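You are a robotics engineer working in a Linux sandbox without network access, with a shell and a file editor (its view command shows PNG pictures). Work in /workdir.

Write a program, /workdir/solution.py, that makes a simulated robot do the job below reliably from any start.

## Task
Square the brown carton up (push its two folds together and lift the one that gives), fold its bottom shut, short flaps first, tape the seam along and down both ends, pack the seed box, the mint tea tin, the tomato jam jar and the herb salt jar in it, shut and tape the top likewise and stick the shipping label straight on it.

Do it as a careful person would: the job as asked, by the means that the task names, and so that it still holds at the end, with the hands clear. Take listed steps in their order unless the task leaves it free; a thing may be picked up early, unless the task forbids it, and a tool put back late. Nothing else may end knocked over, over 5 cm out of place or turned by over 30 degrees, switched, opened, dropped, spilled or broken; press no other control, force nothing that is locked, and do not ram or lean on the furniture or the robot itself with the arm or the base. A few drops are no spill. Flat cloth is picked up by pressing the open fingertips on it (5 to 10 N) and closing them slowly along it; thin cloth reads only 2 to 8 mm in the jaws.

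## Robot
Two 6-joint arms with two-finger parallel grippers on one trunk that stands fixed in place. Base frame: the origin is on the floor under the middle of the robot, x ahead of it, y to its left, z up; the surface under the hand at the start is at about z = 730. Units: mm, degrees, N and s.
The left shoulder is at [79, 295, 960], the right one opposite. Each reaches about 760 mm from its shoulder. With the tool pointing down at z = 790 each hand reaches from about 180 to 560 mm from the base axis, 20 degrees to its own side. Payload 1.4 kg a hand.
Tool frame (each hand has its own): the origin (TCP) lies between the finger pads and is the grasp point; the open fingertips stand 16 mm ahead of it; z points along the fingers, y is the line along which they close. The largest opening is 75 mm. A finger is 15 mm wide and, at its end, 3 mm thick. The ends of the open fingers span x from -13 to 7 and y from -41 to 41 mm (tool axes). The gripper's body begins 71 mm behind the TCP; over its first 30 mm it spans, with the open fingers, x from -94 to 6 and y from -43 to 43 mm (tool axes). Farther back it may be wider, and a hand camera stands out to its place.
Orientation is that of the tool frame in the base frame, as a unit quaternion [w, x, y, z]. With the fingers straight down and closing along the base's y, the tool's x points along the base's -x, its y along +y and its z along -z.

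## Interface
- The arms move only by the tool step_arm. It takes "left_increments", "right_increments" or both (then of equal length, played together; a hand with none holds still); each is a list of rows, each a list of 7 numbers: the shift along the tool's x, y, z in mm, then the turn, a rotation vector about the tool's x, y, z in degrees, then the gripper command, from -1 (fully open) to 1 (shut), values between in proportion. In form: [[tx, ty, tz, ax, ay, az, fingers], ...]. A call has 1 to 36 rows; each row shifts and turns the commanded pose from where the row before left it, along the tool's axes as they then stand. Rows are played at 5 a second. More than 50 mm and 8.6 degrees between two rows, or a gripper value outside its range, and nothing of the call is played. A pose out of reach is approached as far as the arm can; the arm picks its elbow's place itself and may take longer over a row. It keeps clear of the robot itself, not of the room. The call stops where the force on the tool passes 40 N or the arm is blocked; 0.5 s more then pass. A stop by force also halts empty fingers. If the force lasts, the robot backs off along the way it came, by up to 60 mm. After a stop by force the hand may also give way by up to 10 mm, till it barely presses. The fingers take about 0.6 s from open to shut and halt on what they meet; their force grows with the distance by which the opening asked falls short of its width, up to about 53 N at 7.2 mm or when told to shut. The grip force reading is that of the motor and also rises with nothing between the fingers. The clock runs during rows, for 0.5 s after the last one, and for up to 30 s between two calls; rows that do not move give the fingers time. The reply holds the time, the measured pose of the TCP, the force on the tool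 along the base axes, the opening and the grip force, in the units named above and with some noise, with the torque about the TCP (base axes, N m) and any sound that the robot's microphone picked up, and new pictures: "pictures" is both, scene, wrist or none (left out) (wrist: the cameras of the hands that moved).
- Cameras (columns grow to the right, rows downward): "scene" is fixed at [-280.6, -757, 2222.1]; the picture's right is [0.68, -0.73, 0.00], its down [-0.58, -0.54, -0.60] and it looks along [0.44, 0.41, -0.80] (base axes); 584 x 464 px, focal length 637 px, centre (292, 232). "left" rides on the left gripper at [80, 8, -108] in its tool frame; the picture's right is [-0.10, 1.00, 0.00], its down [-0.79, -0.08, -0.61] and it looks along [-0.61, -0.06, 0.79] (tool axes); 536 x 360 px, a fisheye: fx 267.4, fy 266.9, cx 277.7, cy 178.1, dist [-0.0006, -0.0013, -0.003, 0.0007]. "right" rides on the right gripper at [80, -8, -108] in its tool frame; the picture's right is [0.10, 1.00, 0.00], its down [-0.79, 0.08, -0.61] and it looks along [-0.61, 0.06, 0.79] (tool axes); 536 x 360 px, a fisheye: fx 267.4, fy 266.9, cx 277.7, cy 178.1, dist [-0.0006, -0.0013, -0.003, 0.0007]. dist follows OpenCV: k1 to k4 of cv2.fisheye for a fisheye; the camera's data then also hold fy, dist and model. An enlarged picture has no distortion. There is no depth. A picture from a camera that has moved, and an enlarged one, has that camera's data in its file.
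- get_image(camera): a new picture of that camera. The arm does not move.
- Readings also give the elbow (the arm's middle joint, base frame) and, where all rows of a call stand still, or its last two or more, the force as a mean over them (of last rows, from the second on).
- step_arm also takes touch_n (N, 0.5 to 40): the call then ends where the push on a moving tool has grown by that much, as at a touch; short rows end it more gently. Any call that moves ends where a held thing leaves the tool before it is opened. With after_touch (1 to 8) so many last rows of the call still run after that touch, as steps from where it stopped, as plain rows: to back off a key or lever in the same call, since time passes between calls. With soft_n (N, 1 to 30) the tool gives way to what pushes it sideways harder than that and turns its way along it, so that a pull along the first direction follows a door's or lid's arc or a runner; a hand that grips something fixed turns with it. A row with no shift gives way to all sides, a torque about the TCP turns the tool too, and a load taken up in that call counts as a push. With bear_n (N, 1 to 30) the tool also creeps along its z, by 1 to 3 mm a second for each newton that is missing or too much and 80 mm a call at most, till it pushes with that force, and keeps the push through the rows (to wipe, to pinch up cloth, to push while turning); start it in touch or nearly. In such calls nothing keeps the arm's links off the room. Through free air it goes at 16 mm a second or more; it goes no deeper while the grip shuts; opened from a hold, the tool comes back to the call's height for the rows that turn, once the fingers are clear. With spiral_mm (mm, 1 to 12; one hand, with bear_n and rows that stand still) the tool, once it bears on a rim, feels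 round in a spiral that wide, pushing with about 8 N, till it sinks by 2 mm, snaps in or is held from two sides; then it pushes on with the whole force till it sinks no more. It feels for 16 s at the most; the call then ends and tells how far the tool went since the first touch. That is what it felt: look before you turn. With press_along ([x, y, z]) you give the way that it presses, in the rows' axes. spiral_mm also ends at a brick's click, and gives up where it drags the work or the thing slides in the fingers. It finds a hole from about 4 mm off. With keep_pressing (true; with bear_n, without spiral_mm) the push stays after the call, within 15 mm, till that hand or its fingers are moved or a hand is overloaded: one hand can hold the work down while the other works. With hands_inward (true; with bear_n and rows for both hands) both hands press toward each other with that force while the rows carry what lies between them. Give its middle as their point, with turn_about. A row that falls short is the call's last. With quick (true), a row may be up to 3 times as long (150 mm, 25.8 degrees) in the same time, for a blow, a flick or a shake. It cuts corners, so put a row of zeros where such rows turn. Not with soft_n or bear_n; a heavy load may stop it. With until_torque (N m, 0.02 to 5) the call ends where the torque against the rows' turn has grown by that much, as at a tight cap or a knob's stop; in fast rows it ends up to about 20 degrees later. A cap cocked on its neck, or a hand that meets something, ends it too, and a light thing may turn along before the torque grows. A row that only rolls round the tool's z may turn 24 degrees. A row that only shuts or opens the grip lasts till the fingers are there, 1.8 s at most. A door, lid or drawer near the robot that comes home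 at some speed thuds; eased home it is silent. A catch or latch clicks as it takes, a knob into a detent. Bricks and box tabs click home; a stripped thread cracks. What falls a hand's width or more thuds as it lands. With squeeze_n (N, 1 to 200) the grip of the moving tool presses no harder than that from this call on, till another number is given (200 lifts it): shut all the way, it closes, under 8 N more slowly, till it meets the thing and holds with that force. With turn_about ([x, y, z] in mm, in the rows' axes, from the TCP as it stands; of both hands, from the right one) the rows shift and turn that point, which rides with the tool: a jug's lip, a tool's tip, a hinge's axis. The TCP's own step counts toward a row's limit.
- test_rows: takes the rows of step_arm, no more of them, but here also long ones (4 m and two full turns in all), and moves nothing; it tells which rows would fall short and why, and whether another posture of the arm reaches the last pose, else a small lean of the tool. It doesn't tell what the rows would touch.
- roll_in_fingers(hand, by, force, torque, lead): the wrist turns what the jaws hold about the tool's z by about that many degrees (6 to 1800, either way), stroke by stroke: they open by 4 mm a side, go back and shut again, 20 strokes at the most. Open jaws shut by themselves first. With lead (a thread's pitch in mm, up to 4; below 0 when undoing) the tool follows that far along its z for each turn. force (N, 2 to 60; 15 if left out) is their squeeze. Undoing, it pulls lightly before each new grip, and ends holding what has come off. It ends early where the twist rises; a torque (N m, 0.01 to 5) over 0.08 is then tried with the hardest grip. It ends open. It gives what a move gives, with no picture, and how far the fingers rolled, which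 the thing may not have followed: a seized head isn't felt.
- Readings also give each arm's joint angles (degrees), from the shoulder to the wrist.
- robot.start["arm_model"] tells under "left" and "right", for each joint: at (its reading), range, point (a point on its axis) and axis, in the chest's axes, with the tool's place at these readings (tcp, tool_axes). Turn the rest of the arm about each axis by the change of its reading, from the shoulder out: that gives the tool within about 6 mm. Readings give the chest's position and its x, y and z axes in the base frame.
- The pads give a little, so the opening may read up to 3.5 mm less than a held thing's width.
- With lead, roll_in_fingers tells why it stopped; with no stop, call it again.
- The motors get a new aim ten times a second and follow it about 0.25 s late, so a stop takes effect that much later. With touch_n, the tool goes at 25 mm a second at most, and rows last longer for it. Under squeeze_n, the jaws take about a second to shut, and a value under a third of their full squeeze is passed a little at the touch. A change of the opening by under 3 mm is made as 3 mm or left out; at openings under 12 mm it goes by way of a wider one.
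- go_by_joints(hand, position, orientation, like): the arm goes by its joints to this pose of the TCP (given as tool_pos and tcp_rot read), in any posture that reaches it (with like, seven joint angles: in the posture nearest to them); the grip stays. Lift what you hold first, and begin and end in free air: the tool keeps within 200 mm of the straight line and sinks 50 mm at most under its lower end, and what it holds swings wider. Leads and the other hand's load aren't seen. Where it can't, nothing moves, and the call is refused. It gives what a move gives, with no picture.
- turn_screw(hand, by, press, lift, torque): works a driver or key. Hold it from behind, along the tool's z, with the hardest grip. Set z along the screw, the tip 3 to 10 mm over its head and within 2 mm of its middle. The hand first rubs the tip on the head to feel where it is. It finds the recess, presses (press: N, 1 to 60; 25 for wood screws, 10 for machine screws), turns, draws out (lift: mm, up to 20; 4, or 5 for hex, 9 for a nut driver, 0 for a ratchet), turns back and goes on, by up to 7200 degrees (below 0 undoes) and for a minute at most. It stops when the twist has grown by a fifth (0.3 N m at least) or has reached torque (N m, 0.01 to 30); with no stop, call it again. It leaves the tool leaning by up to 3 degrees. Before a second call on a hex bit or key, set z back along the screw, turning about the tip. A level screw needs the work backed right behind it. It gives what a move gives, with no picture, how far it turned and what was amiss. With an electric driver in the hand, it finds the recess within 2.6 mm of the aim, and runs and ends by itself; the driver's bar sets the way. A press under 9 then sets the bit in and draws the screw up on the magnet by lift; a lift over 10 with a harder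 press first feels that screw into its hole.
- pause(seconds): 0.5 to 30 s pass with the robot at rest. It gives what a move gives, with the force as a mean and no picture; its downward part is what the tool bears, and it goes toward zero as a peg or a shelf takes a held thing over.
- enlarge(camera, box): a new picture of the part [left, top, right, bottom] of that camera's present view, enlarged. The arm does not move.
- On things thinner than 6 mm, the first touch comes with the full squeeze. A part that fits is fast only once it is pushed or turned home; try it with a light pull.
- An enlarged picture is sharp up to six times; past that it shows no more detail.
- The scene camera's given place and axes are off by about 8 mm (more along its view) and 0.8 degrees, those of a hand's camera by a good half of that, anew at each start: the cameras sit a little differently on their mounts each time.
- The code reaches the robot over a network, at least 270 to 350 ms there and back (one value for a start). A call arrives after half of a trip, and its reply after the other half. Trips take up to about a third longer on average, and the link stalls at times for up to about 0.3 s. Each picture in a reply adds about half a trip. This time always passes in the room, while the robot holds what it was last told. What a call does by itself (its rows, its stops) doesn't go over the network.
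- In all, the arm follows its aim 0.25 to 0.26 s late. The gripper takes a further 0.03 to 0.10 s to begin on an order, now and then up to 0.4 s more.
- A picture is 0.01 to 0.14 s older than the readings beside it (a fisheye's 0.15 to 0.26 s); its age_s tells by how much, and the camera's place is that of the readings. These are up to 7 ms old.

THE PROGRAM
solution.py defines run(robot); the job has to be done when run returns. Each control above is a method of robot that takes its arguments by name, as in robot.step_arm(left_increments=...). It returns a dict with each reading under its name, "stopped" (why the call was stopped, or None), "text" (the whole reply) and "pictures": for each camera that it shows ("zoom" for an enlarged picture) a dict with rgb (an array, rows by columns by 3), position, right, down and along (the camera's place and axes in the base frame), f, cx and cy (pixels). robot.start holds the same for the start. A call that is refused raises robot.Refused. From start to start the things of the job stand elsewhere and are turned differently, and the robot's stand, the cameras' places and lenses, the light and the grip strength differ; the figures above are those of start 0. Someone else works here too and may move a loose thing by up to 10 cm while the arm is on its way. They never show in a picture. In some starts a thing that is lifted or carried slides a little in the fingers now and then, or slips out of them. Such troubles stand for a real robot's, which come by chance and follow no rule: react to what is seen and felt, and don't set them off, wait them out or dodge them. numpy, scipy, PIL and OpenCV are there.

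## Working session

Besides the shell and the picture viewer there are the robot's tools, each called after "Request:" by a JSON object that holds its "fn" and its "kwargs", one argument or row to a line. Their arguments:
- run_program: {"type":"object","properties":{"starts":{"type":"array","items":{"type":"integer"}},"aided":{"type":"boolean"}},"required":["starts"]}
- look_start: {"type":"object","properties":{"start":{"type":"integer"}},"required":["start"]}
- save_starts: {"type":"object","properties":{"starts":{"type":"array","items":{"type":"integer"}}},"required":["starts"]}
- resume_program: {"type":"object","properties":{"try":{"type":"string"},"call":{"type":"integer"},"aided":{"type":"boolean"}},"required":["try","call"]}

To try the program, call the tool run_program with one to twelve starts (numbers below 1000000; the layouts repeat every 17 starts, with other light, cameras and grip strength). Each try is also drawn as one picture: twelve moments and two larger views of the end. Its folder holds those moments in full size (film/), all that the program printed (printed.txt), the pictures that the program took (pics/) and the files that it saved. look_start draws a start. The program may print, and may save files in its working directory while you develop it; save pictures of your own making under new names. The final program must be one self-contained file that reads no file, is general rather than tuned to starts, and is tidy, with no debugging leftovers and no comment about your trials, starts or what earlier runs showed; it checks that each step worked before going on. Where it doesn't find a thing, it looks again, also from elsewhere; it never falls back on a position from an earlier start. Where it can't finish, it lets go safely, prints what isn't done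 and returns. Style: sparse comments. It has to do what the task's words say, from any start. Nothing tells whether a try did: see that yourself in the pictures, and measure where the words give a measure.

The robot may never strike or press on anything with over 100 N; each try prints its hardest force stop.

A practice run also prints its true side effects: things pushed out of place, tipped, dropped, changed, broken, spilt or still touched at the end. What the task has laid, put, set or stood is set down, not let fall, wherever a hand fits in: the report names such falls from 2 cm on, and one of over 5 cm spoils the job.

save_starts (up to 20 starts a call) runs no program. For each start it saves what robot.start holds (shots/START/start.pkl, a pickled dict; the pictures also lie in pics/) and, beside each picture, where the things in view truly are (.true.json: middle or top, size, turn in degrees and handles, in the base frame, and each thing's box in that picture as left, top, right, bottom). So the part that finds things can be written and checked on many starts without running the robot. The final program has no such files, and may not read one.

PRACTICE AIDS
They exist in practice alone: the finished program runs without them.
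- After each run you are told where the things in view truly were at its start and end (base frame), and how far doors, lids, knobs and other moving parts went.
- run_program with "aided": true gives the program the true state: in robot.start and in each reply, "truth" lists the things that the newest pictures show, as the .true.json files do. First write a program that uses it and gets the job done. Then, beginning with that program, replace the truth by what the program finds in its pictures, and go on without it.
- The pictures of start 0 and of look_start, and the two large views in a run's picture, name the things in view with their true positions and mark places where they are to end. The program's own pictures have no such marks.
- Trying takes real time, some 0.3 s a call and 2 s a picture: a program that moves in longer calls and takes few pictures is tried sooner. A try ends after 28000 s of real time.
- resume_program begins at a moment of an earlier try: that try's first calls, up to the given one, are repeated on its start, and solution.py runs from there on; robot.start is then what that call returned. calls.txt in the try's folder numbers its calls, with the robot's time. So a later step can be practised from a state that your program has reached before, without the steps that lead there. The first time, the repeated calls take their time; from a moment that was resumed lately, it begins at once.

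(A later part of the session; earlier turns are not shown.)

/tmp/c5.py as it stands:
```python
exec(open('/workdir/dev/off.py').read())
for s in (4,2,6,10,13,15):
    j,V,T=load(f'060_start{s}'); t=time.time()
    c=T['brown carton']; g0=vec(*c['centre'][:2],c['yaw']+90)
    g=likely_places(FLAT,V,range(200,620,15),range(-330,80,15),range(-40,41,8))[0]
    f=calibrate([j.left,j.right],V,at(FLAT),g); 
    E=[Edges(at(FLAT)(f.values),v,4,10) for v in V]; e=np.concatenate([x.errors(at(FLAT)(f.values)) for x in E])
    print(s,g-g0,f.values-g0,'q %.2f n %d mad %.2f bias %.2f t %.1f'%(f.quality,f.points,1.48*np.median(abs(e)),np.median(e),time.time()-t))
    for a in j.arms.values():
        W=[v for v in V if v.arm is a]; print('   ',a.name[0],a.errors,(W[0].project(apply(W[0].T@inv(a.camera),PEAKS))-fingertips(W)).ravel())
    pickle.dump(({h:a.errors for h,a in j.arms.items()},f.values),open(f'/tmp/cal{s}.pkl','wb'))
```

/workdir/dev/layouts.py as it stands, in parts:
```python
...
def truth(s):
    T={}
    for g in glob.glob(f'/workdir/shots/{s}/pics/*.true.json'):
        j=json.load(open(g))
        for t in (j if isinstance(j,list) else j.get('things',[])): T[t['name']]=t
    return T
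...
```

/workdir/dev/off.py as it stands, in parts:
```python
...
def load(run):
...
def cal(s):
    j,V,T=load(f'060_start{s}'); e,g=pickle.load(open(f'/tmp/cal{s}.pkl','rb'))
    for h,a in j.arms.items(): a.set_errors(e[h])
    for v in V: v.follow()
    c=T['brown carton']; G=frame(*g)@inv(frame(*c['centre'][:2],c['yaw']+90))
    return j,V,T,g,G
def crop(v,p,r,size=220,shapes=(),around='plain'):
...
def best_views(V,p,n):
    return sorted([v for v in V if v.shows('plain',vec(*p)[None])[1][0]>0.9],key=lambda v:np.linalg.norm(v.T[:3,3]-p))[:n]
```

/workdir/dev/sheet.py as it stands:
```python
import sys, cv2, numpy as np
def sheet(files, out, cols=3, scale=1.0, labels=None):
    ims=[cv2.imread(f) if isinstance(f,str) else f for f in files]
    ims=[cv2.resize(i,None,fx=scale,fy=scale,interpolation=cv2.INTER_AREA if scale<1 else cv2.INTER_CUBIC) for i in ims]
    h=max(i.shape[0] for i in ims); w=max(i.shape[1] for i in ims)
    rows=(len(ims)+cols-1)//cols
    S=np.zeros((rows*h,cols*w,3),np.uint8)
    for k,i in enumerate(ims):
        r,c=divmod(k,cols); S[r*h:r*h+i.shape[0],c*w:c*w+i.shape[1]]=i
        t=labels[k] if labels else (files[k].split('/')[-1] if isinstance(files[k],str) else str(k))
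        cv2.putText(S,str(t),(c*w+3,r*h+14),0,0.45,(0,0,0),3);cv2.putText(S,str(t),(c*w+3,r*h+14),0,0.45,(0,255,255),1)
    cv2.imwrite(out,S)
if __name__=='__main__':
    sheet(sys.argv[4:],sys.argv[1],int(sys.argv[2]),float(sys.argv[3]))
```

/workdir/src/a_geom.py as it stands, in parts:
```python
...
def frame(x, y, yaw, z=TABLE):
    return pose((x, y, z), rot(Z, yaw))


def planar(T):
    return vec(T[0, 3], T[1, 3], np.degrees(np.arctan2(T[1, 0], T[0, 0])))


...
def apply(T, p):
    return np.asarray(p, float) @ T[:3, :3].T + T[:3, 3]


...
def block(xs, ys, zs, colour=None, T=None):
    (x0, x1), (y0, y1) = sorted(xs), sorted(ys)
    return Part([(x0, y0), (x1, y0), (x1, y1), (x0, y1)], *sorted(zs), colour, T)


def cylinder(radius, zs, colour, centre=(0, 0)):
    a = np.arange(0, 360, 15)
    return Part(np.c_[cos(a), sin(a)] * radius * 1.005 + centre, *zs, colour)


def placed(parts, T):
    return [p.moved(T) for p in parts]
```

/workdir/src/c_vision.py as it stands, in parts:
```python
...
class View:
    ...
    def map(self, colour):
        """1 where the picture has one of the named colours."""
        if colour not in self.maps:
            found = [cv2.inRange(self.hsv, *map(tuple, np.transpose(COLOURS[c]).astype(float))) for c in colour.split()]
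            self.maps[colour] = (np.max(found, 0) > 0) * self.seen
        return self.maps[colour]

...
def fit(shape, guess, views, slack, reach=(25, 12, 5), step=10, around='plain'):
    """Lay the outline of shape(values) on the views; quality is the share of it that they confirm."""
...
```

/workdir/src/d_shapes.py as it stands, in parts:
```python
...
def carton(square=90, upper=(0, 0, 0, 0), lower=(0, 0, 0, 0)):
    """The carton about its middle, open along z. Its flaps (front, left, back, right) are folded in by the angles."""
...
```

View /workdir/dev/v/a.png

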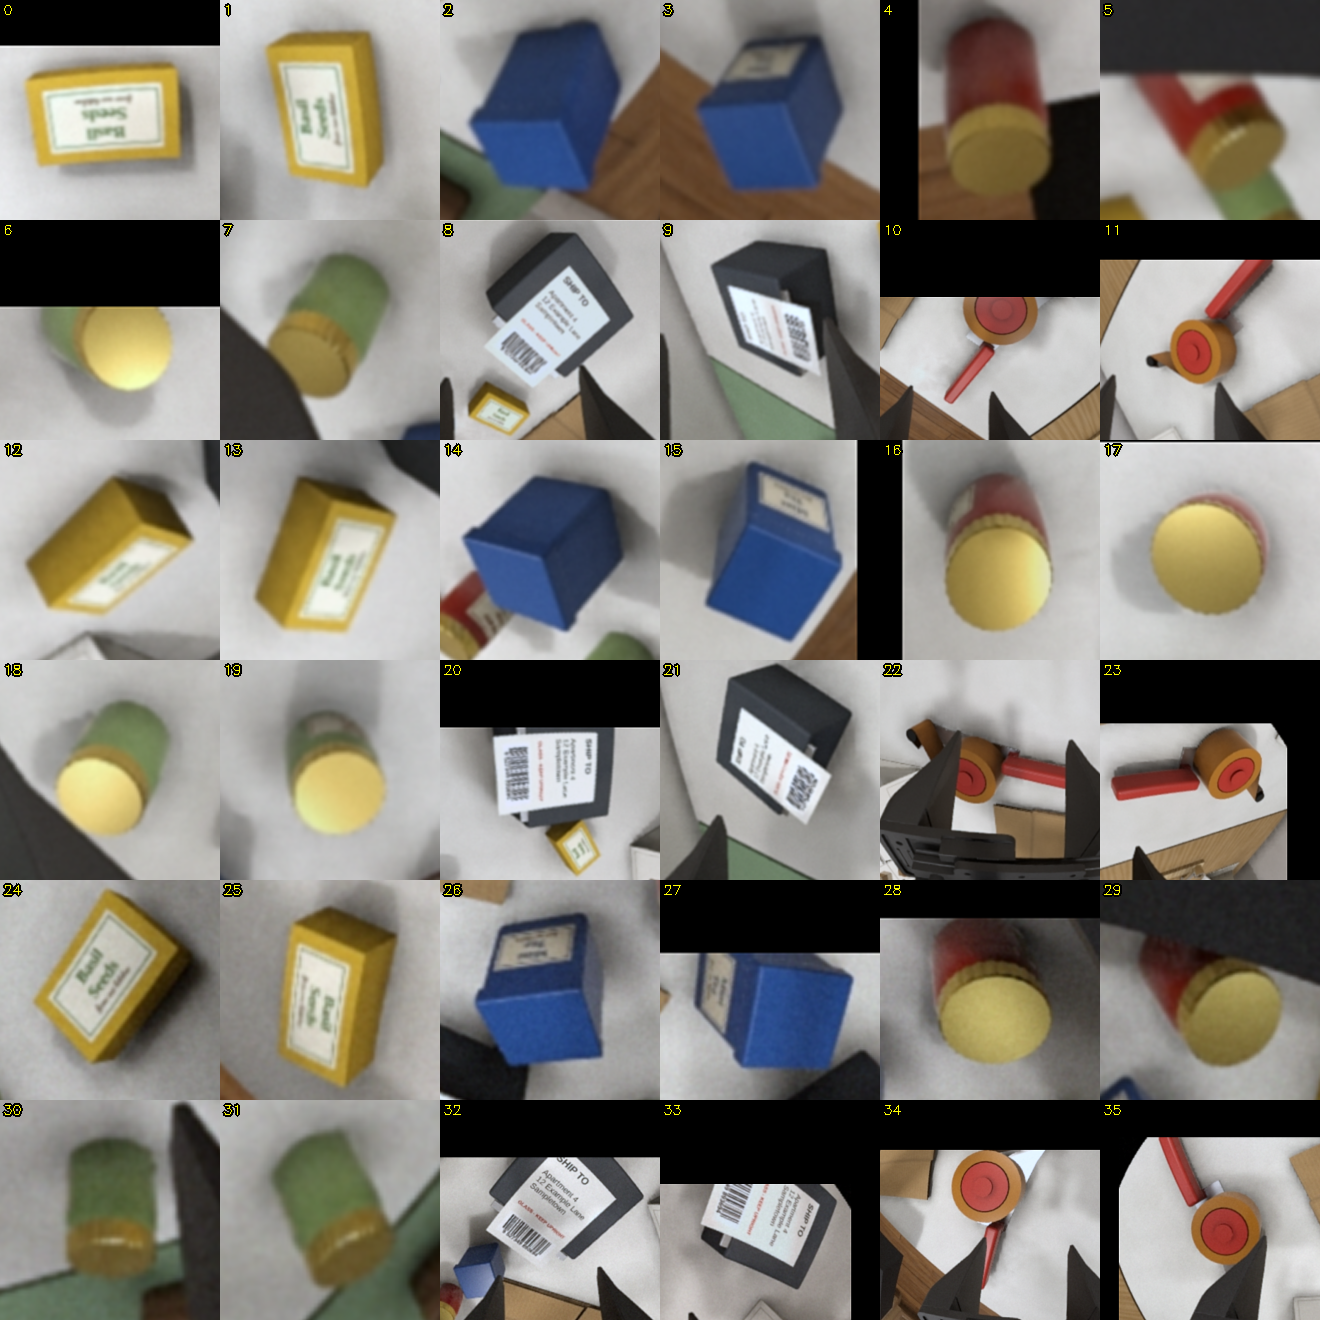

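```bash
cd /workdir; cat > /tmp/p2.py <<'E'
exec(open('/workdir/dev/off.py').read())
S={
'seed box':(lambda a,b,h:[block((-a,a),(-b,b),(0,h),'yellow')],(37.5,24,30),0,'plain'),
'mint tea tin':(lambda a,b,m,h:[block((-a,a),(-a,a),(0,m),'blue'),block((-b,b),(-b,b),(m,h),'blue')],(26,27,52,64),0,'plain'),
'tomato jam jar':(lambda a,b,m,h:[cylinder(a,(0,m),'red'),cylinder(b,(m,h),'gold')],(25,26,49,62),0,'plain'),
'herb salt jar':(lambda a,b,m,h:[cylinder(a,(0,m),'green'),cylinder(b,(m,h),'gold')],(22,23,46,58),0,'plain'),
'red tape gun':(lambda x0,x1,y0,y1,z0,z1,cx,cy,r,a,b:[block((x0,x1),(y0,y1),(z0,z1),'red'),cylinder(r,(a,b),'tape',(cx,cy))],(-153,-34,-28,-6,14,44,35,9,53,5,53),0,'plain'),
'label feeder':(lambda a,b,h:[block((-a,a),(-b,b),(0,h),'dark')],(60,59,75),0,'plain'),
'shipping label':(lambda a,b,h:[block((-a,a),(-b,b),(h-0.3,h),'white')],(38,57,75),0,'dark'),
}
I=[]
for s in (4,2,6,10,13,15):
    j,V,T,g,G=cal(s)
    for n,(sh,p0,_,ar) in S.items():
        t=T[n]; g0=planar(G@frame(*t['centre'][:2],t['yaw']))
        W=[v for v in V if np.linalg.norm(v.T[:3,3]-t['centre'])<520]
        shape=lambda v:placed(sh(*v[3:]),frame(*v[:3]))
        f=fit(shape,np.r_[g0,p0],W,np.r_[(2,2,1) if 'gun' in n else (20,20,10),[5]*len(p0)],(10,5,3),6,ar)
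        print(s,n[:7],f.values[:3]-g0,f.values[3:],'q %.2f n %d'%(f.quality,f.points))
        if s in(4,6,15) and n in('red tape gun','shipping label'):
            p=apply(G,t['centre']); I+=[crop(v,p,170 if 'gun' in n else 100,400,[shape(f.values)],ar) for v in (best_views(V,p,2)*2)[:2]]
sheet(I,'/workdir/dev/v/a.png',4,1)
E
python3 /tmp/p2.py | sort -k2,2 -s
```

```text
4 herb sa [ 0.6 -3.9 62.1] [22. 23. 46. 58.] q 0.84 n 145
2 herb sa [-1.7 -0.8  7.6] [22. 23. 46. 58.] q 0.59 n 87
6 herb sa [ 4.3 -4.  -2.7] [22. 23. 46. 58.] q 0.52 n 43
10 herb sa [ -2.2  -2.4 -20.8] [22. 23. 46. 58.] q 0.80 n 266
13 herb sa [ -2.1  -1.1 -16.6] [22. 23. 46. 58.] q 0.89 n 131
15 herb sa [0. 0. 0.] [22. 23. 46. 58.] q 0.00 n 0
4 label f [ 8.7 -2.5  0.1] [60. 59. 75.] q 0.43 n 179
2 label f [ 5.4 -4.4  0.8] [60. 59. 75.] q 0.27 n 64
6 label f [ 9.2 -5.2 -1.1] [60. 59. 75.] q 0.32 n 90
10 label f [10.1 -1.4 -0.3] [60. 59. 75.] q 0.36 n 201
13 label f [7.2 1.4 0.7] [60. 59. 75.] q 0.51 n 257
15 label f [ 8.2 -0.3  1.3] [60. 59. 75.] q 0.44 n 149
4 mint te [-1.9 -2.9 -0.9] [26. 27. 52. 64.] q 0.50 n 54
2 mint te [ 1.9 -1.7 -0.7] [26. 27. 52. 64.] q 0.53 n 149
6 mint te [ 2.8 -0.6 -5.9] [26. 27. 52. 64.] q 0.48 n 113
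10 mint te [-1.   0.3  0.1] [26. 27. 52. 64.] q 0.49 n 84
13 mint te [-0.7 -3.5 -1.4] [26. 27. 52. 64.] q 0.55 n 259
15 mint te [-2.8  1.4 -3.8] [26. 27. 52. 64.] q 0.42 n 47
4 red tap [2.1 3.  0.7] [-153.  -34.  -28.   -6.   14.   44.   35.    9.   53.    5.   53.] q 0.49 n 159
2 red tap [-0.  -0.   0.4] [-153.  -34.  -28.   -6.   14.   44.   35.    9.   53.    5.   53.] q 0.53 n 136
6 red tap [-0.1  2.2 -0.2] [-153.  -34.  -28.   -6.   14.   44.   35.    9.   53.    5.   53.] q 0.60 n 401
10 red tap [1.8 2.6 0.7] [-153.  -34.  -28.   -6.   14.   44.   35.    9.   53.    5.   53.] q 0.49 n 202
13 red tap [1.3 3.6 0.5] [-153.  -34.  -28.   -6.   14.   44.   35.    9.   53.    5.   53.] q 0.49 n 302
15 red tap [ 3.6  4.  -0.2] [-153.  -34.  -28.   -6.   14.   44.   35.    9.   53.    5.   53.] q 0.46 n 577
4 seed bo [ 0.2 -1.7  0. ] [37.5 24.  30. ] q 0.94 n 457
2 seed bo [-0.4 -1.3  0.5] [37.5 24.  30. ] q 0.78 n 172
6 seed bo [-0.8 -2.2  0.6] [37.5 24.  30. ] q 0.87 n 319
10 seed bo [-0.8 -1.   0.2] [37.5 24.  30. ] q 0.88 n 404
13 seed bo [-2.2 -3.1 -0.3] [37.5 24.  30. ] q 0.80 n 162
15 seed bo [-0.9 -0.9 -0.2] [37.5 24.  30. ] q 0.89 n 515
4 shippin [-1.7 -3.8 -0.2] [38. 57. 75.] q 0.24 n 83
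2 shippin [-1.7 -3.2 -3.4] [38. 57. 75.] q 0.07 n 11
6 shippin [-1.4 -6.2 -1.9] [38. 57. 75.] q 0.18 n 48
10 shippin [ 1.1 -1.6  0.1] [38. 57. 75.] q 0.15 n 45
13 shippin [-1.5 -1.5  0.5] [38. 57. 75.] q 0.38 n 114
15 shippin [-3.   0.3  1.7] [38. 57. 75.] q 0.23 n 49
4 tomato  [  1.4   0.  -19.9] [25. 26. 49. 62.] q 0.59 n 159
2 tomato  [-0.4 -1.9 22.6] [25. 26. 49. 62.] q 0.65 n 459
6 tomato  [  2.7   0.2 -21. ] [25. 26. 49. 62.] q 0.81 n 397
10 tomato  [  0.2  -1.3 -20.9] [25. 26. 49. 62.] q 0.36 n 282
13 tomato  [-0.6 -3.1 63.2] [25. 26. 49. 62.] q 0.58 n 289
15 tomato  [ -0.2  -3.7 -19.8] [25. 26. 49. 62.] q 0.51 n 288
```

View /workdir/dev/v/a.png

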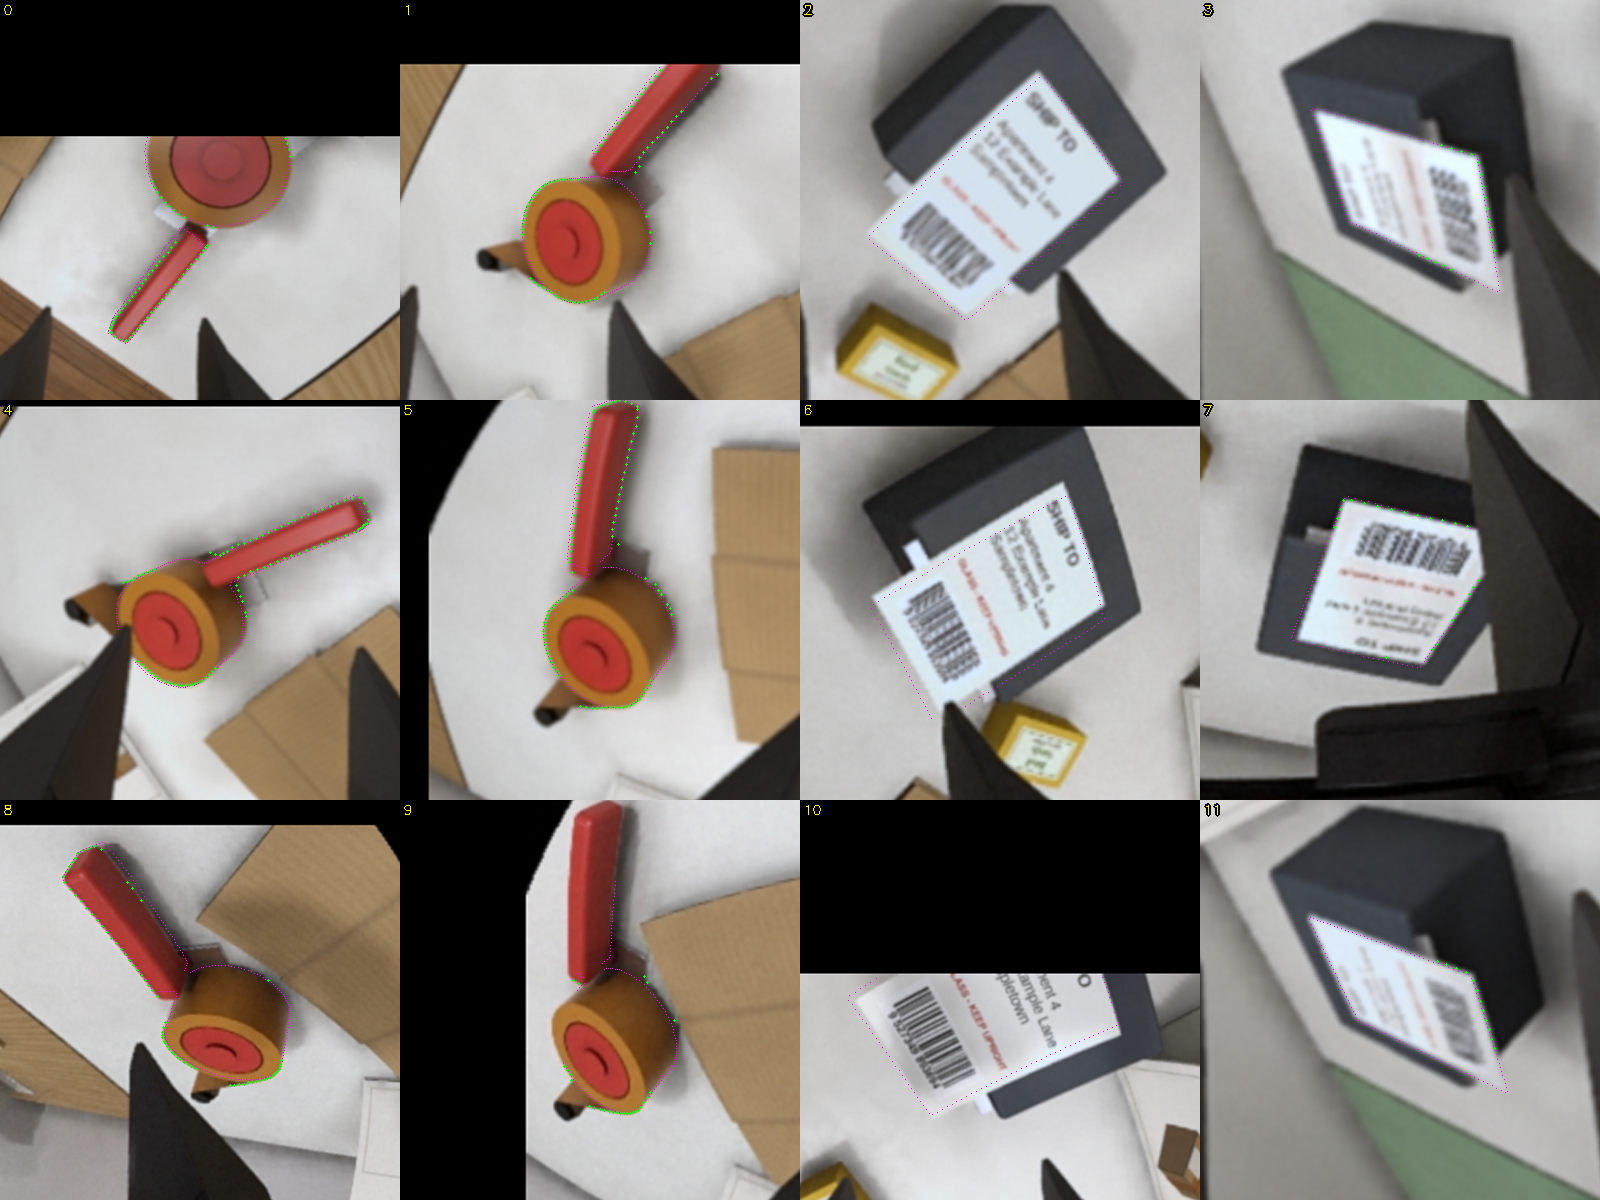

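```bash
cd /workdir
for r in 017 018 019 037 038 045; do echo "== $r"; cut -c1-170 runs/${r}_start4/printed.txt | head -24; done; grep -h -i "leaflet" runs/060_*/*.txt | cut -c1-200 | head -12; ls runs/060_start4
```

```text
== 017
 l [102.7   3.2] [4.3 2.9] r [-281.4   -2.2] [-0.1  6.3] w 2.0 [411.0, -144.0, 732.0] -90.0 0
 l [100.4   4.5] [5.6 1.9] r [-278.5   -2.4] [-5.5  8.6] w 2.0 [411.0, -144.0, 732.0] -90.0 0
 l [100.6  43.8] [ 4.2 -1.3] r [-278.5   -2.4] [-6.   8.1] w 2.0 [406.0, -144.0, 760.0] -89.0 6
20 l [98.2 45.2] [15.1  0.2] r [-276.    -2.1] [-12.2   9.3] w 2.0 [405.0, -145.0, 760.0] -89.0 6
23 l [97.6 45.8] [17.3  0.1] r [-275.3   -2.2] [-15.3   8.5] w 2.0 [405.0, -145.0, 760.0] -89.0 6
26 l [95.3 46.9] [18.5  0.8] r [-274.9   -2.3] [-17.1  11.3] w 12.4 [404.0, -145.0, 752.0] -89.0 10
(12, 0) l [97.9 47.2] [ 8.1 -0.9] r [-276.    -1.8] [-11.5   5.7] w 12.6 [404.0, -145.0, 753.0] -89.0 11
(10, 10) l [98.6 44. ] [11.3  0.6] r [-276.6   20. ] [-9.5 -2.4] w 12.9 [408.0, -145.0, 757.0] -88.0 7
(5, 22) l [104.1  21.7] [10.5 -0.1] r [-269.7   50.8] [-7.5 -1.3] w 12.9 [409.0, -141.0, 750.0] -89.0 1
(0, 32) l [105.6   3.3] [9.7 2.6] r [-262.8   73.3] [-7.2 -0.3] w 12.9 [410.0, -139.0, 745.0] -89.0 6
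(0, 45) l [106.5   2.8] [7.9 2.5] r [-235.7  102. ] [-5.8  0.2] w 41.7 [410.0, -141.0, 732.0] -89.0 0
(0, 60) l [107.8   0.8] [3. 5.] r [-203.   127.9] [-4.3  1.3] w 57.2 [410.0, -140.0, 732.0] -89.0 0
(0, 75) l [108.6   0.8] [3.8 6.8] r [-162.2  144.6] [-3.   0.3] w 73.2 [409.0, -140.0, 733.0] -90.0 0
(0, 90) l [109.5   0.8] [4.  4.3] r [-120.   149.7] [-2.9  0.4] w 77.1 [409.0, -138.0, 754.0] -89.0 10
 l [109.4   0.8] [3.5 3.5] r [-149.8  151.2] [ 0.5 -0.5] w 61.5 [409.0, -137.0, 758.0] -90.0 12
 l [106.3   2.3] [0.5 0.3] r [-178.6  151.4] [ 0.7 -0.9] w 51.8 [411.0, -141.0, 759.0] -90.0 13
== 018
resumed 44.5 44.5
(0, 75) l [102.5   3.2] [4.2 0.8] r [-154.9  146.4] [-2.8  1. ] w 79.4 ([410.0, -146.0, 734.0], -91.0, 1)
(12, 72) l [96.8 44.6] [-0.  -2.6] r [-161.9  145.1] [-1.1  0. ] w 87.7 ([408.0, -150.0, 754.0], -90.0, 11)
(25, 70) l [80.1 91.8] [ 0.2 -2.3] r [-165.8  143.7] [-0.4 -0.1] w 99.4 ([408.0, -160.0, 777.0], -90.0, 23)
(30, 80) l [ 72.5 107.5] [ 0.1 -1.7] r [-137.8  149.2] [-2.1 -0.3] w 114.2 ([405.0, -164.0, 786.0], -91.0, 27)
(33, 90) l [ 66.5 117.6] [ 0.2 -2. ] r [-109.6  151. ] [-1.7 -0.2] w 128.5 ([405.0, -168.0, 790.0], -90.0, 30)
(25, 85) l [80.9 96.5] [0.3 0.3] r [-126.3  150.7] [-0.5 -0. ] w 116.5 ([405.0, -161.0, 780.0], -90.0, 25)
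(15, 85) l [97.5 57.2] [0.3 0.7] r [-129.1  151.1] [-0.1 -0.1] w 104.1 ([408.0, -151.0, 760.0], -90.0, 15)
(8, 82) l [103.2  31.2] [0.3 0.4] r [-139.1  149.9] [0.2 0.8] w 93.6 ([407.0, -149.0, 747.0], -90.0, 8)
(0, 82) l [106.1   0.9] [1.5 1.5] r [-141.3  149.8] [ 0.3 -0. ] w 85.8 ([408.0, -149.0, 732.0], -90.0, 0)
(0, 75) l [107.3   0.1] [0.1 2.4] r [-163.4  146.5] [0.3 0.5] w 77.7 ([408.0, -149.0, 732.0], -90.0, 0)
(0, 60) l [107.3   0.1] [0.5 3.5] r [-204.3  129.9] [0.4 0.1] w 71.9 ([408.0, -149.0, 732.0], -90.0, 0)
(0, 45) l [107.2   0.1] [0.4 3. ] r [-237.2  104.5] [0.7 0.4] w 71.9 ([408.0, -149.0, 732.0], -90.0, 0)
== 019
resumed 58.1 58.1
(35, 98) l[407 -71 849]F[ 2  1 -2] r[ 408 -230  881]F[ 1 -2  0]  lw=135 [407 -49 930] ax[-1.0, 0.0, 0.01]
(36, 105) l[405 -66 844]F[ 2  4 -3] r[ 406 -222  877]F[-1 -7  5]  lw=135 [404 -41 924] ax[-1.0, -0.01, 0.0]
(0, 82) l[411 -30 730]F[-2  2  2] r[ 411 -280  880]F[0 1 0]  lw=91 [408 -47 814] ax[-1.0, 0.0, 0.0]
(0, 65) l[411 -30 730]F[0 1 4] r[ 408 -328  867]F[-2  1  0]  lw=90 [408 -49 814] ax[-1.0, 0.0, 0.0]
  lw=90 [408 -49 814] ax[-1.0, 0.0, 0.0]
== 037
resumed 78.8 78.8
72 l[ 436 -140 1024]F[0 0 1]  bw=94 [ 455 -165  901] ax[-0.26, -0.01, 0.96] c[ 297 -153  858]y-90 bb=-4
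  bw=95 [ 490 -164  861] ax[0.0, 0.0, 1.0] c[ 327 -151  861]y-89 bb=-4
[ 408.5 -157.5  907.5]
IK! right (array([ -16.7,   21.1,   77.2,   93.2,   45.8, -116.3]), np.float64(-5.230356863861189))
REACH righ joint 4 at its end (1 is at the shoulder); short by 5.0 mm and 2.0 degrees)
IK! right (array([ -16.5,   20.8,   79.7,   90.8,   45.8, -116.2]), np.float64(-2.8487053803190463))
30 l[404 -60 956]F[-3  4 -1] r[ 395 -284  930]F[ 0 -2  1]  bw=115 [ 463 -179  861] ax[0.0, 0.0, 1.0] c[ 301 -161  861]y-72 bb=-4 lb=5 rb=5
60 l[401 -96 946]F[-5  5  0] r[ 401 -251  914]F[ 1 -3  3]  bw=140 [ 445 -175  861] ax[0.0, 0.0, 1.0] c[ 285 -149  861]y-50 bb=-6 fb=-2 lb=5 rb=9
90 l[ 408 -113  926]F[1 4 9] r[ 405 -235  897]F[-1 -8 26]  bw=148 [ 452 -170  861] ax[0.0, 0.0, 1.0] c[ 294 -133  861]y-46 bb=-12 bt=5 fb=-7 lb=10 rb=12 rt=-3
rel  bw=108 [451 -89 891] ax[-0.13, -0.13, 0.98] c[ 297 -137  863]y-55 bb=-10 lb=3
== 038
resumed 108.3 108.3
  bw=96 [ 486 -160  861] ax[0.0, 0.0, 1.0] c[ 323 -145  861]y-89 bb=-3
[ 404.5 -152.5  907.5]
 l[401 -18 968]F[0 1 1] r[ 407 -289  965]F[ 1 -1  1]15 l[399 -44 965]F[-3  4 -1] r[ 410 -258  967]F[-3 -2 -1]  bw=96 [ 489 -148  861] ax[0.0, 0.0, 1.0] c[ 326 -154  861]y
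30 l[398 -54 958]F[-3  7  0] r[ 411 -246  961]F[-2 -4  1]  bw=96 [ 489 -148  861] ax[0.0, 0.0, 1.0] c[ 326 -154  861]y-82 bb=-3 lb=20 rb=22
60 l[399 -85 946]F[-4 10  2] r[ 409 -216  947]F[ 1 -6  2]  bw=96 [ 490 -151  861] ax[0.0, 0.0, 1.0] c[ 326 -157  861]y-82 bb=-4 fb=-3 lb=50 rb=55
90 l[ 402 -106  924]F[0 4 6] r[ 403 -196  922]F[ 0 -2  4]  bw=92 [ 488 -153  861] ax[0.0, 0.0, 1.0] c[ 325 -166  861]y-83 bb=-6 lb=82 rb=86
rel  bw=93 [ 490 -154  861] ax[0.0, 0.0, 1.0] c[ 327 -167  861]y-83 bb=-6 lb=43 rb=45
== 045
resumed 132.2 132.2
  bw=93 [ 490 -154  861] ax[0.0, 0.0, 1.0] c[ 327 -167  861]y-83 bb=-6 lb=43 rb=45
45 l[443 -76 947]F[ 2 -1  0] r[377 -93 917]F[-2  0  6]  bw=89 [ 486 -154  862] ax[0.0, 0.0, 1.0] c[ 325 -179  861]y-82 bb=43 lb=90 rb=95
over l[429 -79 921]F[0 0 1] r[ 437 -159  933]F[0 0 3]  bw=89 [ 486 -157  864] ax[-0.01, 0.0, 1.0] c[ 323 -180  861]y-83 bb=76 lb=89 rb=89
pin l[ 330 -123  972]F[0 0 1] r[ 431 -162  914]F[ 2  1 18]  bw=90 [ 481 -156  861] ax[0.0, 0.0, 1.0] c[ 319 -178  861]y-83 bb=90 ft=3 lb=90 rb=90
f20 l[ 363 -118  970]F[-8  1  2] r[ 437 -162  914]F[ 3  2 18]  bw=90 [ 487 -155  861] ax[0.0, 0.0, 1.0] c[ 325 -178  861]y-83 bb=90 bt=4 fb=12 lb=90 rb=90
f90 l[ 403 -111  906]F[ 0  0 17] r[ 430 -162  914]F[ 1  0 18]  bw=90 [ 480 -156  861] ax[0.0, 0.0, 1.0] c[ 318 -179  861]y-83 bb=90 fb=90 ft=4 lb=90 rb=90
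free l[ 406 -111  907]F[ 0 -1 17] r[ 439 -164  972]F[ 0  0 -2]  bw=90 [ 480 -156  861] ax[0.0, 0.0, 1.0] c[ 318 -178  861]y-83 bb=88 fb=90 ft=4 lb=90 rb=90
calls.txt
film
film.png
log.pkl
pics
printed.txt
solution.py
```

```bash
cd /workdir; python3 - <<'E'
import pickle,sys,glob,json
sys.path.insert(0,'dev')
from layouts import truth
s,L=pickle.load(open('runs/059_start4/log.pkl','rb'))
for n,k,r in L:
    if n=='enlarge':
        p=r['pictures']['zoom']; print(r['text'][:300],{k:(v if k!='rgb' else v.shape) for k,v in p.items()}); break
for i in range(17):
    T=truth(i); f=lambda n:(*map(int,T[n]['centre'][:2]),int(T[n]['yaw'])) if n in T else None
    print(i,*[f"{n[:4]}{f(n)}" for n in('brown carton','red tape gun','seed box','mint tea tin','tomato jam jar','herb salt jar','shipping label','leaflet')])
E
ls runs/060_start4/pics | head -5; tail -5 runs/060_start4/calls.txt
```

```text
3.09 times; it has an f, cx and cy of its own {'position': array([ 149.8, -802.5, 1424.2]), 'right': array([ 0.9368, -0.3498,  0.    ]), 'down': array([-0.2207, -0.591 , -0.7759]), 'along': array([ 0.2714,  0.7269, -0.6309]), 'f': 1481.5, 'cx': 298.2, 'cy': 315.5, 'age_s': 0.078, 'rgb': (464, 584, 3)}
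0 brow(470, -60, -80) red None seed(288, 249, -76) mint(390, 373, -130) toma(469, 135, -78) herb(366, 252, -85) ship(591, 244, -64) leafNone
1 brow(439, -191, -70) red None seed(426, 6, 131) mint(296, 235, -89) toma(303, 24, -46) herb(394, 164, -74) ship(597, 36, -114) leafNone
2 brow(514, -158, -96) red None seed(716, -10, 98) mint(402, 155, 0) toma(510, 41, 177) herb(521, 170, 111) ship(698, 141, -116) leafNone
3 brow(360, -37, -90) red None seed(362, 190, 49) mint(224, 257, -140) toma(217, 124, 69) herb(380, 317, 9) ship(495, 228, -90) leafNone
4 brow(410, -137, -90) red None seed(415, 60, -82) mint(280, 249, 134) toma(281, 71, -89) herb(371, 170, 123) ship(545, 128, -90) leafNone
5 browNone red None seed(560, 273, 175) mint(405, 245, 32) toma(416, 142, -158) herb(670, 65, -66) ship(645, 178, -90) leafNone
6 brow(468, -92, -74) red None seed(647, 27, 126) mint(450, 219, -144) toma(411, 108, -159) herb(570, 338, -17) ship(651, 180, -92) leafNone
7 brow(407, -204, -77) red None seed(447, 42, 57) mint(447, 166, -138) toma(321, 18, 130) herb(357, 138, -34) ship(596, 52, -82) leafNone
8 browNone red None seed(498, 88, 154) mint(384, 212, -20) toma(361, 18, 155) herb(469, 184, -72) ship(595, 128, -90) leafNone
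9 brow(453, -174, -88) red None seed(477, 38, 156) mint(445, 260, 140) toma(415, 132, 26) herb(563, 115, 98) ship(659, 65, -98) leafNone
10 brow(360, -237, -90) red None seed(383, -24, -135) mint(226, 143, 56) toma(228, -81, 12) herb(342, 90, 73) ship(495, 28, -90) leafNone
11 brow(510, -87, -90) red None seed(680, 35, 98) mint(482, 286, 114) toma(384, 95, -162) herb(561, 230, 112) ship(645, 178, -90) leafNone
12 brow(460, -37, -90) red None seed(465, 325, -44) mint(558, 115, -152) toma(316, 176, 70) herb(370, 278, -84) ship(595, 228, -90) leafNone
13 brow(255, -105, -61) red None seed(259, 257, -159) mint(321, 99, -31) toma(213, 96, -127) herb(389, 279, 81) ship(452, 114, -80) leafNone
14 brow(336, -209, -87) red None seed(361, -15, 95) mint(433, 245, 111) toma(306, 180, -75) herb(379, 111, -87) ship(526, 102, -70) leafNone
15 brow(397, -143, -57) red None seed(391, 76, 82) mint(397, 258, 37) toma(311, 126, -21) herb(379, 349, 39) ship(582, 162, -95) leafNone
16 brow(335, -155, -100) red None seed(397, 40, -79) mint(289, 199, -176) toma(238, 22, -75) herb(362, 141, 8) ship(506, 190, -104) leafNone
000_left.json
000_left.png
000_right.json
000_right.png
000_scene.json
36 87.0 s get_image
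37 91.6 s step_arm
38 92.0 s get_image
39 98.1 s step_arm
40 98.5 s get_image
```

```bash
cd /workdir; python3 dev/layouts.py >/dev/null; echo ok
```

```text
ok
```

View /workdir/dev/v/a.png

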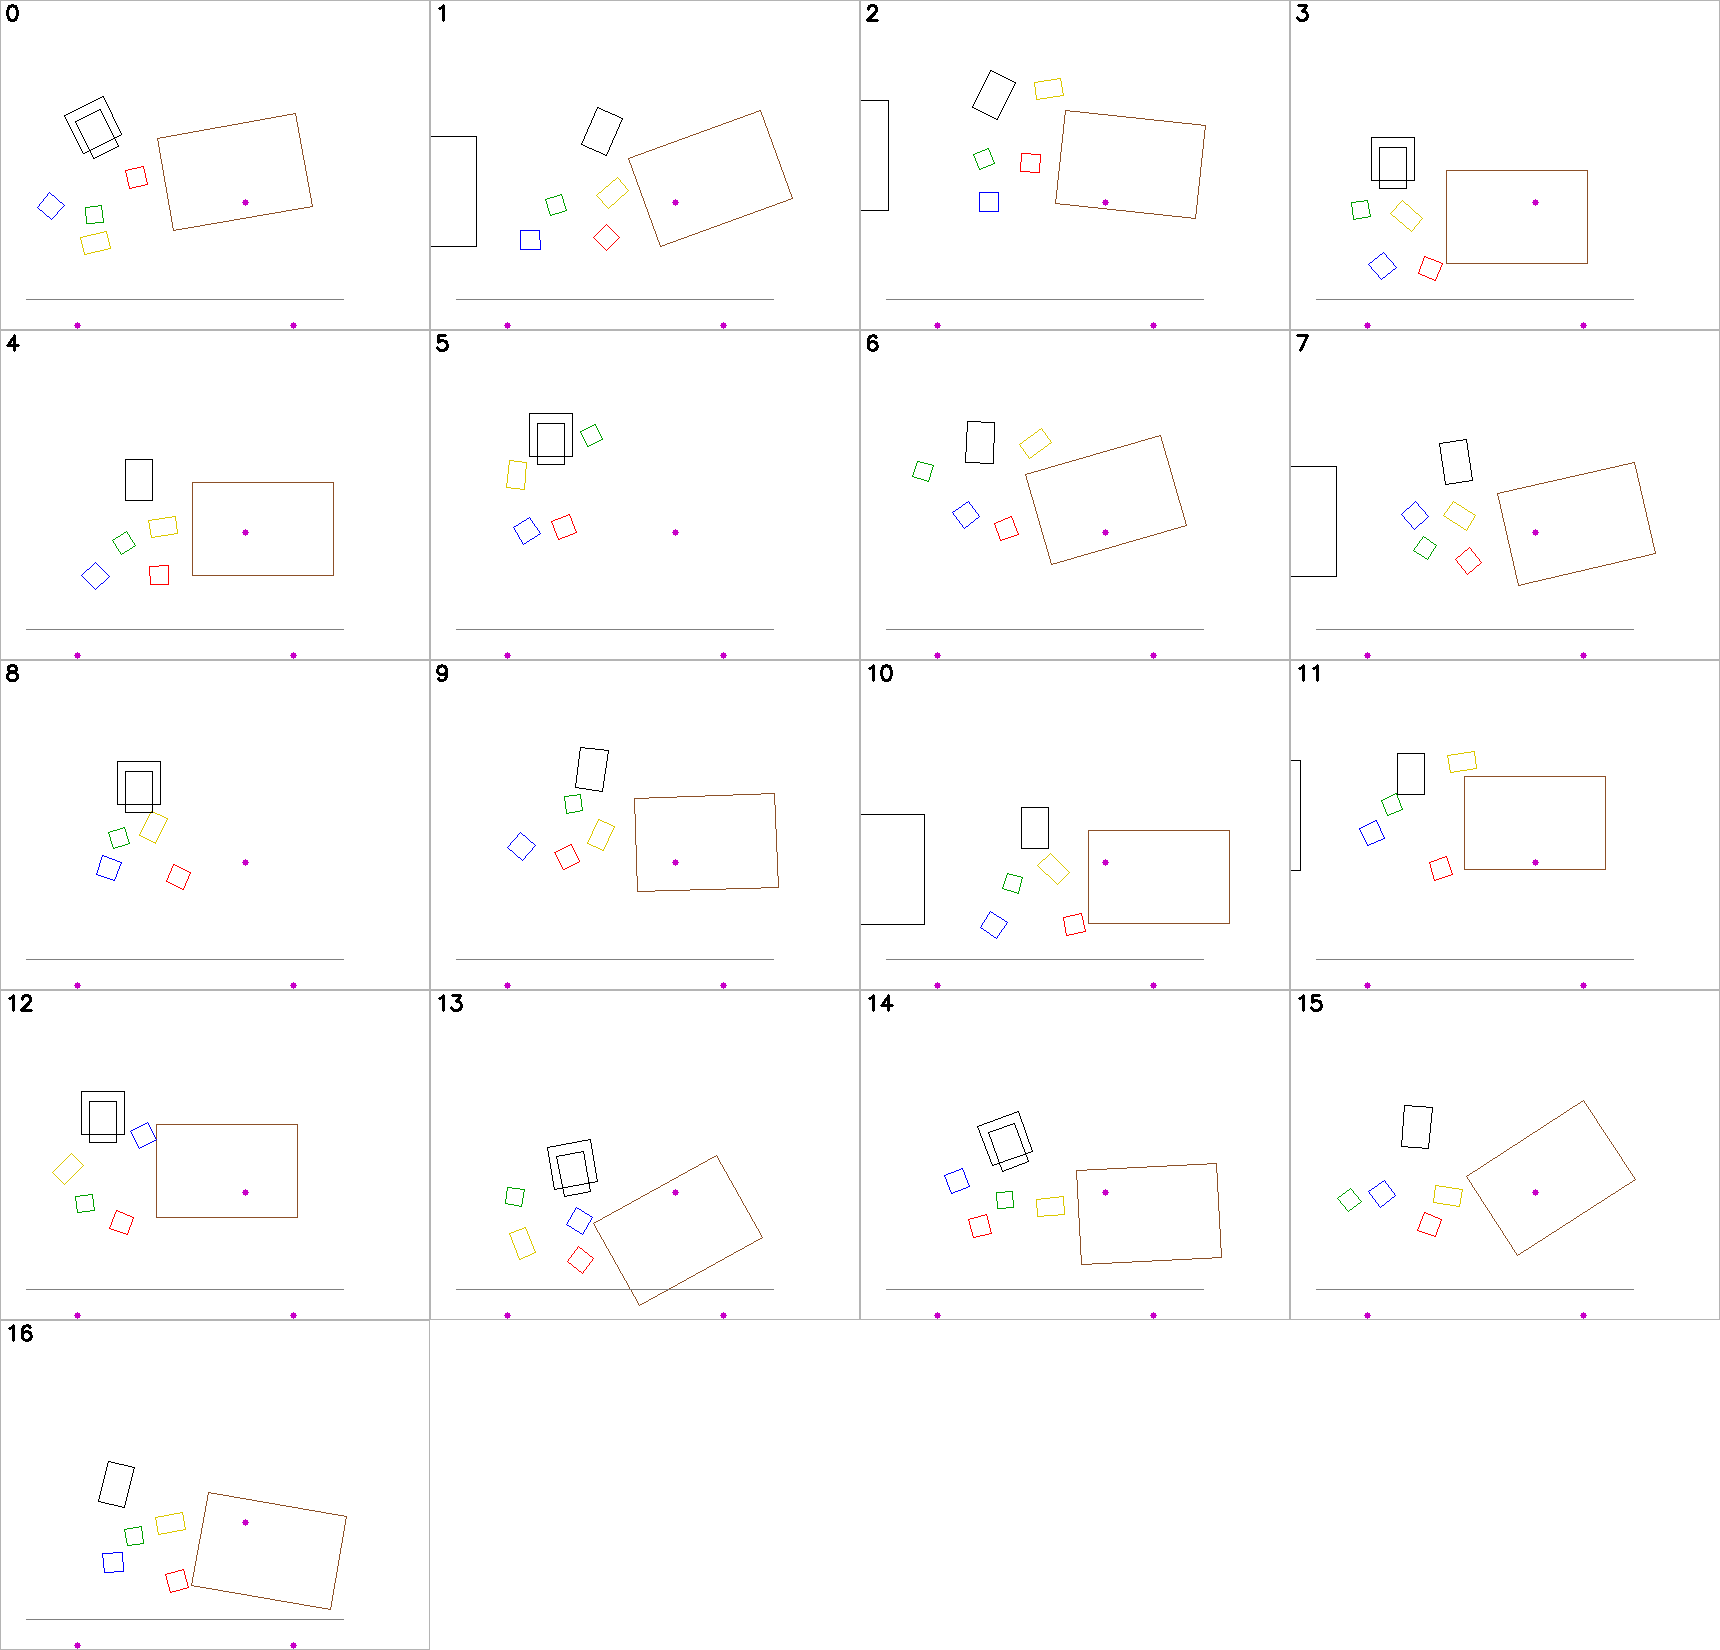

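```bash
cd /workdir; cat > /tmp/p3.py <<'E'
exec(open('/workdir/dev/off.py').read())
I=[]
for i in range(17):
    s=pickle.load(open(f'/workdir/shots/{i}/start.pkl','rb')); p=s['pictures']['scene']; print(i,p['position'],p['f'],p['rgb'].shape,end=' | ')
    I.append(np.ascontiguousarray(p['rgb'][...,::-1]))
sheet(I,'/workdir/dev/v/a.png',5,0.6)
E
python3 /tmp/p3.py
```

```text
0 [-280.6 -757.  2222.1] 637.4 (464, 584, 3) | 1 [  68.8 -794.9 1461. ] 464.7 (464, 584, 3) | 2 [ 241.  -802.8 1455.1] 474.1 (464, 584, 3) | 3 [ 252.1 -679.5 1505. ] 506.3 (464, 584, 3) | 4 [ 149.8 -802.5 1424.2] 478.9 (464, 584, 3) | 5 [  -30.1 -1249.1  1910.7] 637.4 (464, 584, 3) | 6 [ 369.  -803.9 1443. ] 499.5 (464, 584, 3) | 7 [ 246.1 -702.3 1577.5] 451.0 (464, 584, 3) | 8 [   56.4 -1046.1  1617.9] 637.4 (464, 584, 3) | 9 [  153.6 -1035.3  1610.1] 637.4 (464, 584, 3) | 10 [ -74.8  411.9 1698.1] 568.1 (464, 584, 3) | 11 [ 190.7  639.3 1642. ] 637.4 (464, 584, 3) | 12 [ 254.8 -680.4 1485. ] 567.9 (464, 584, 3) | 13 [ 134.8   12.7 1766.2] 460.7 (464, 584, 3) | 14 [ 200.  -750.4 1541.8] 462.2 (464, 584, 3) | 15 [  -15.9 -1237.6  1987.3] 637.4 (464, 584, 3) | 16 [-132.7 -955.6 1709.1] 637.4 (464, 584, 3) | 
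```

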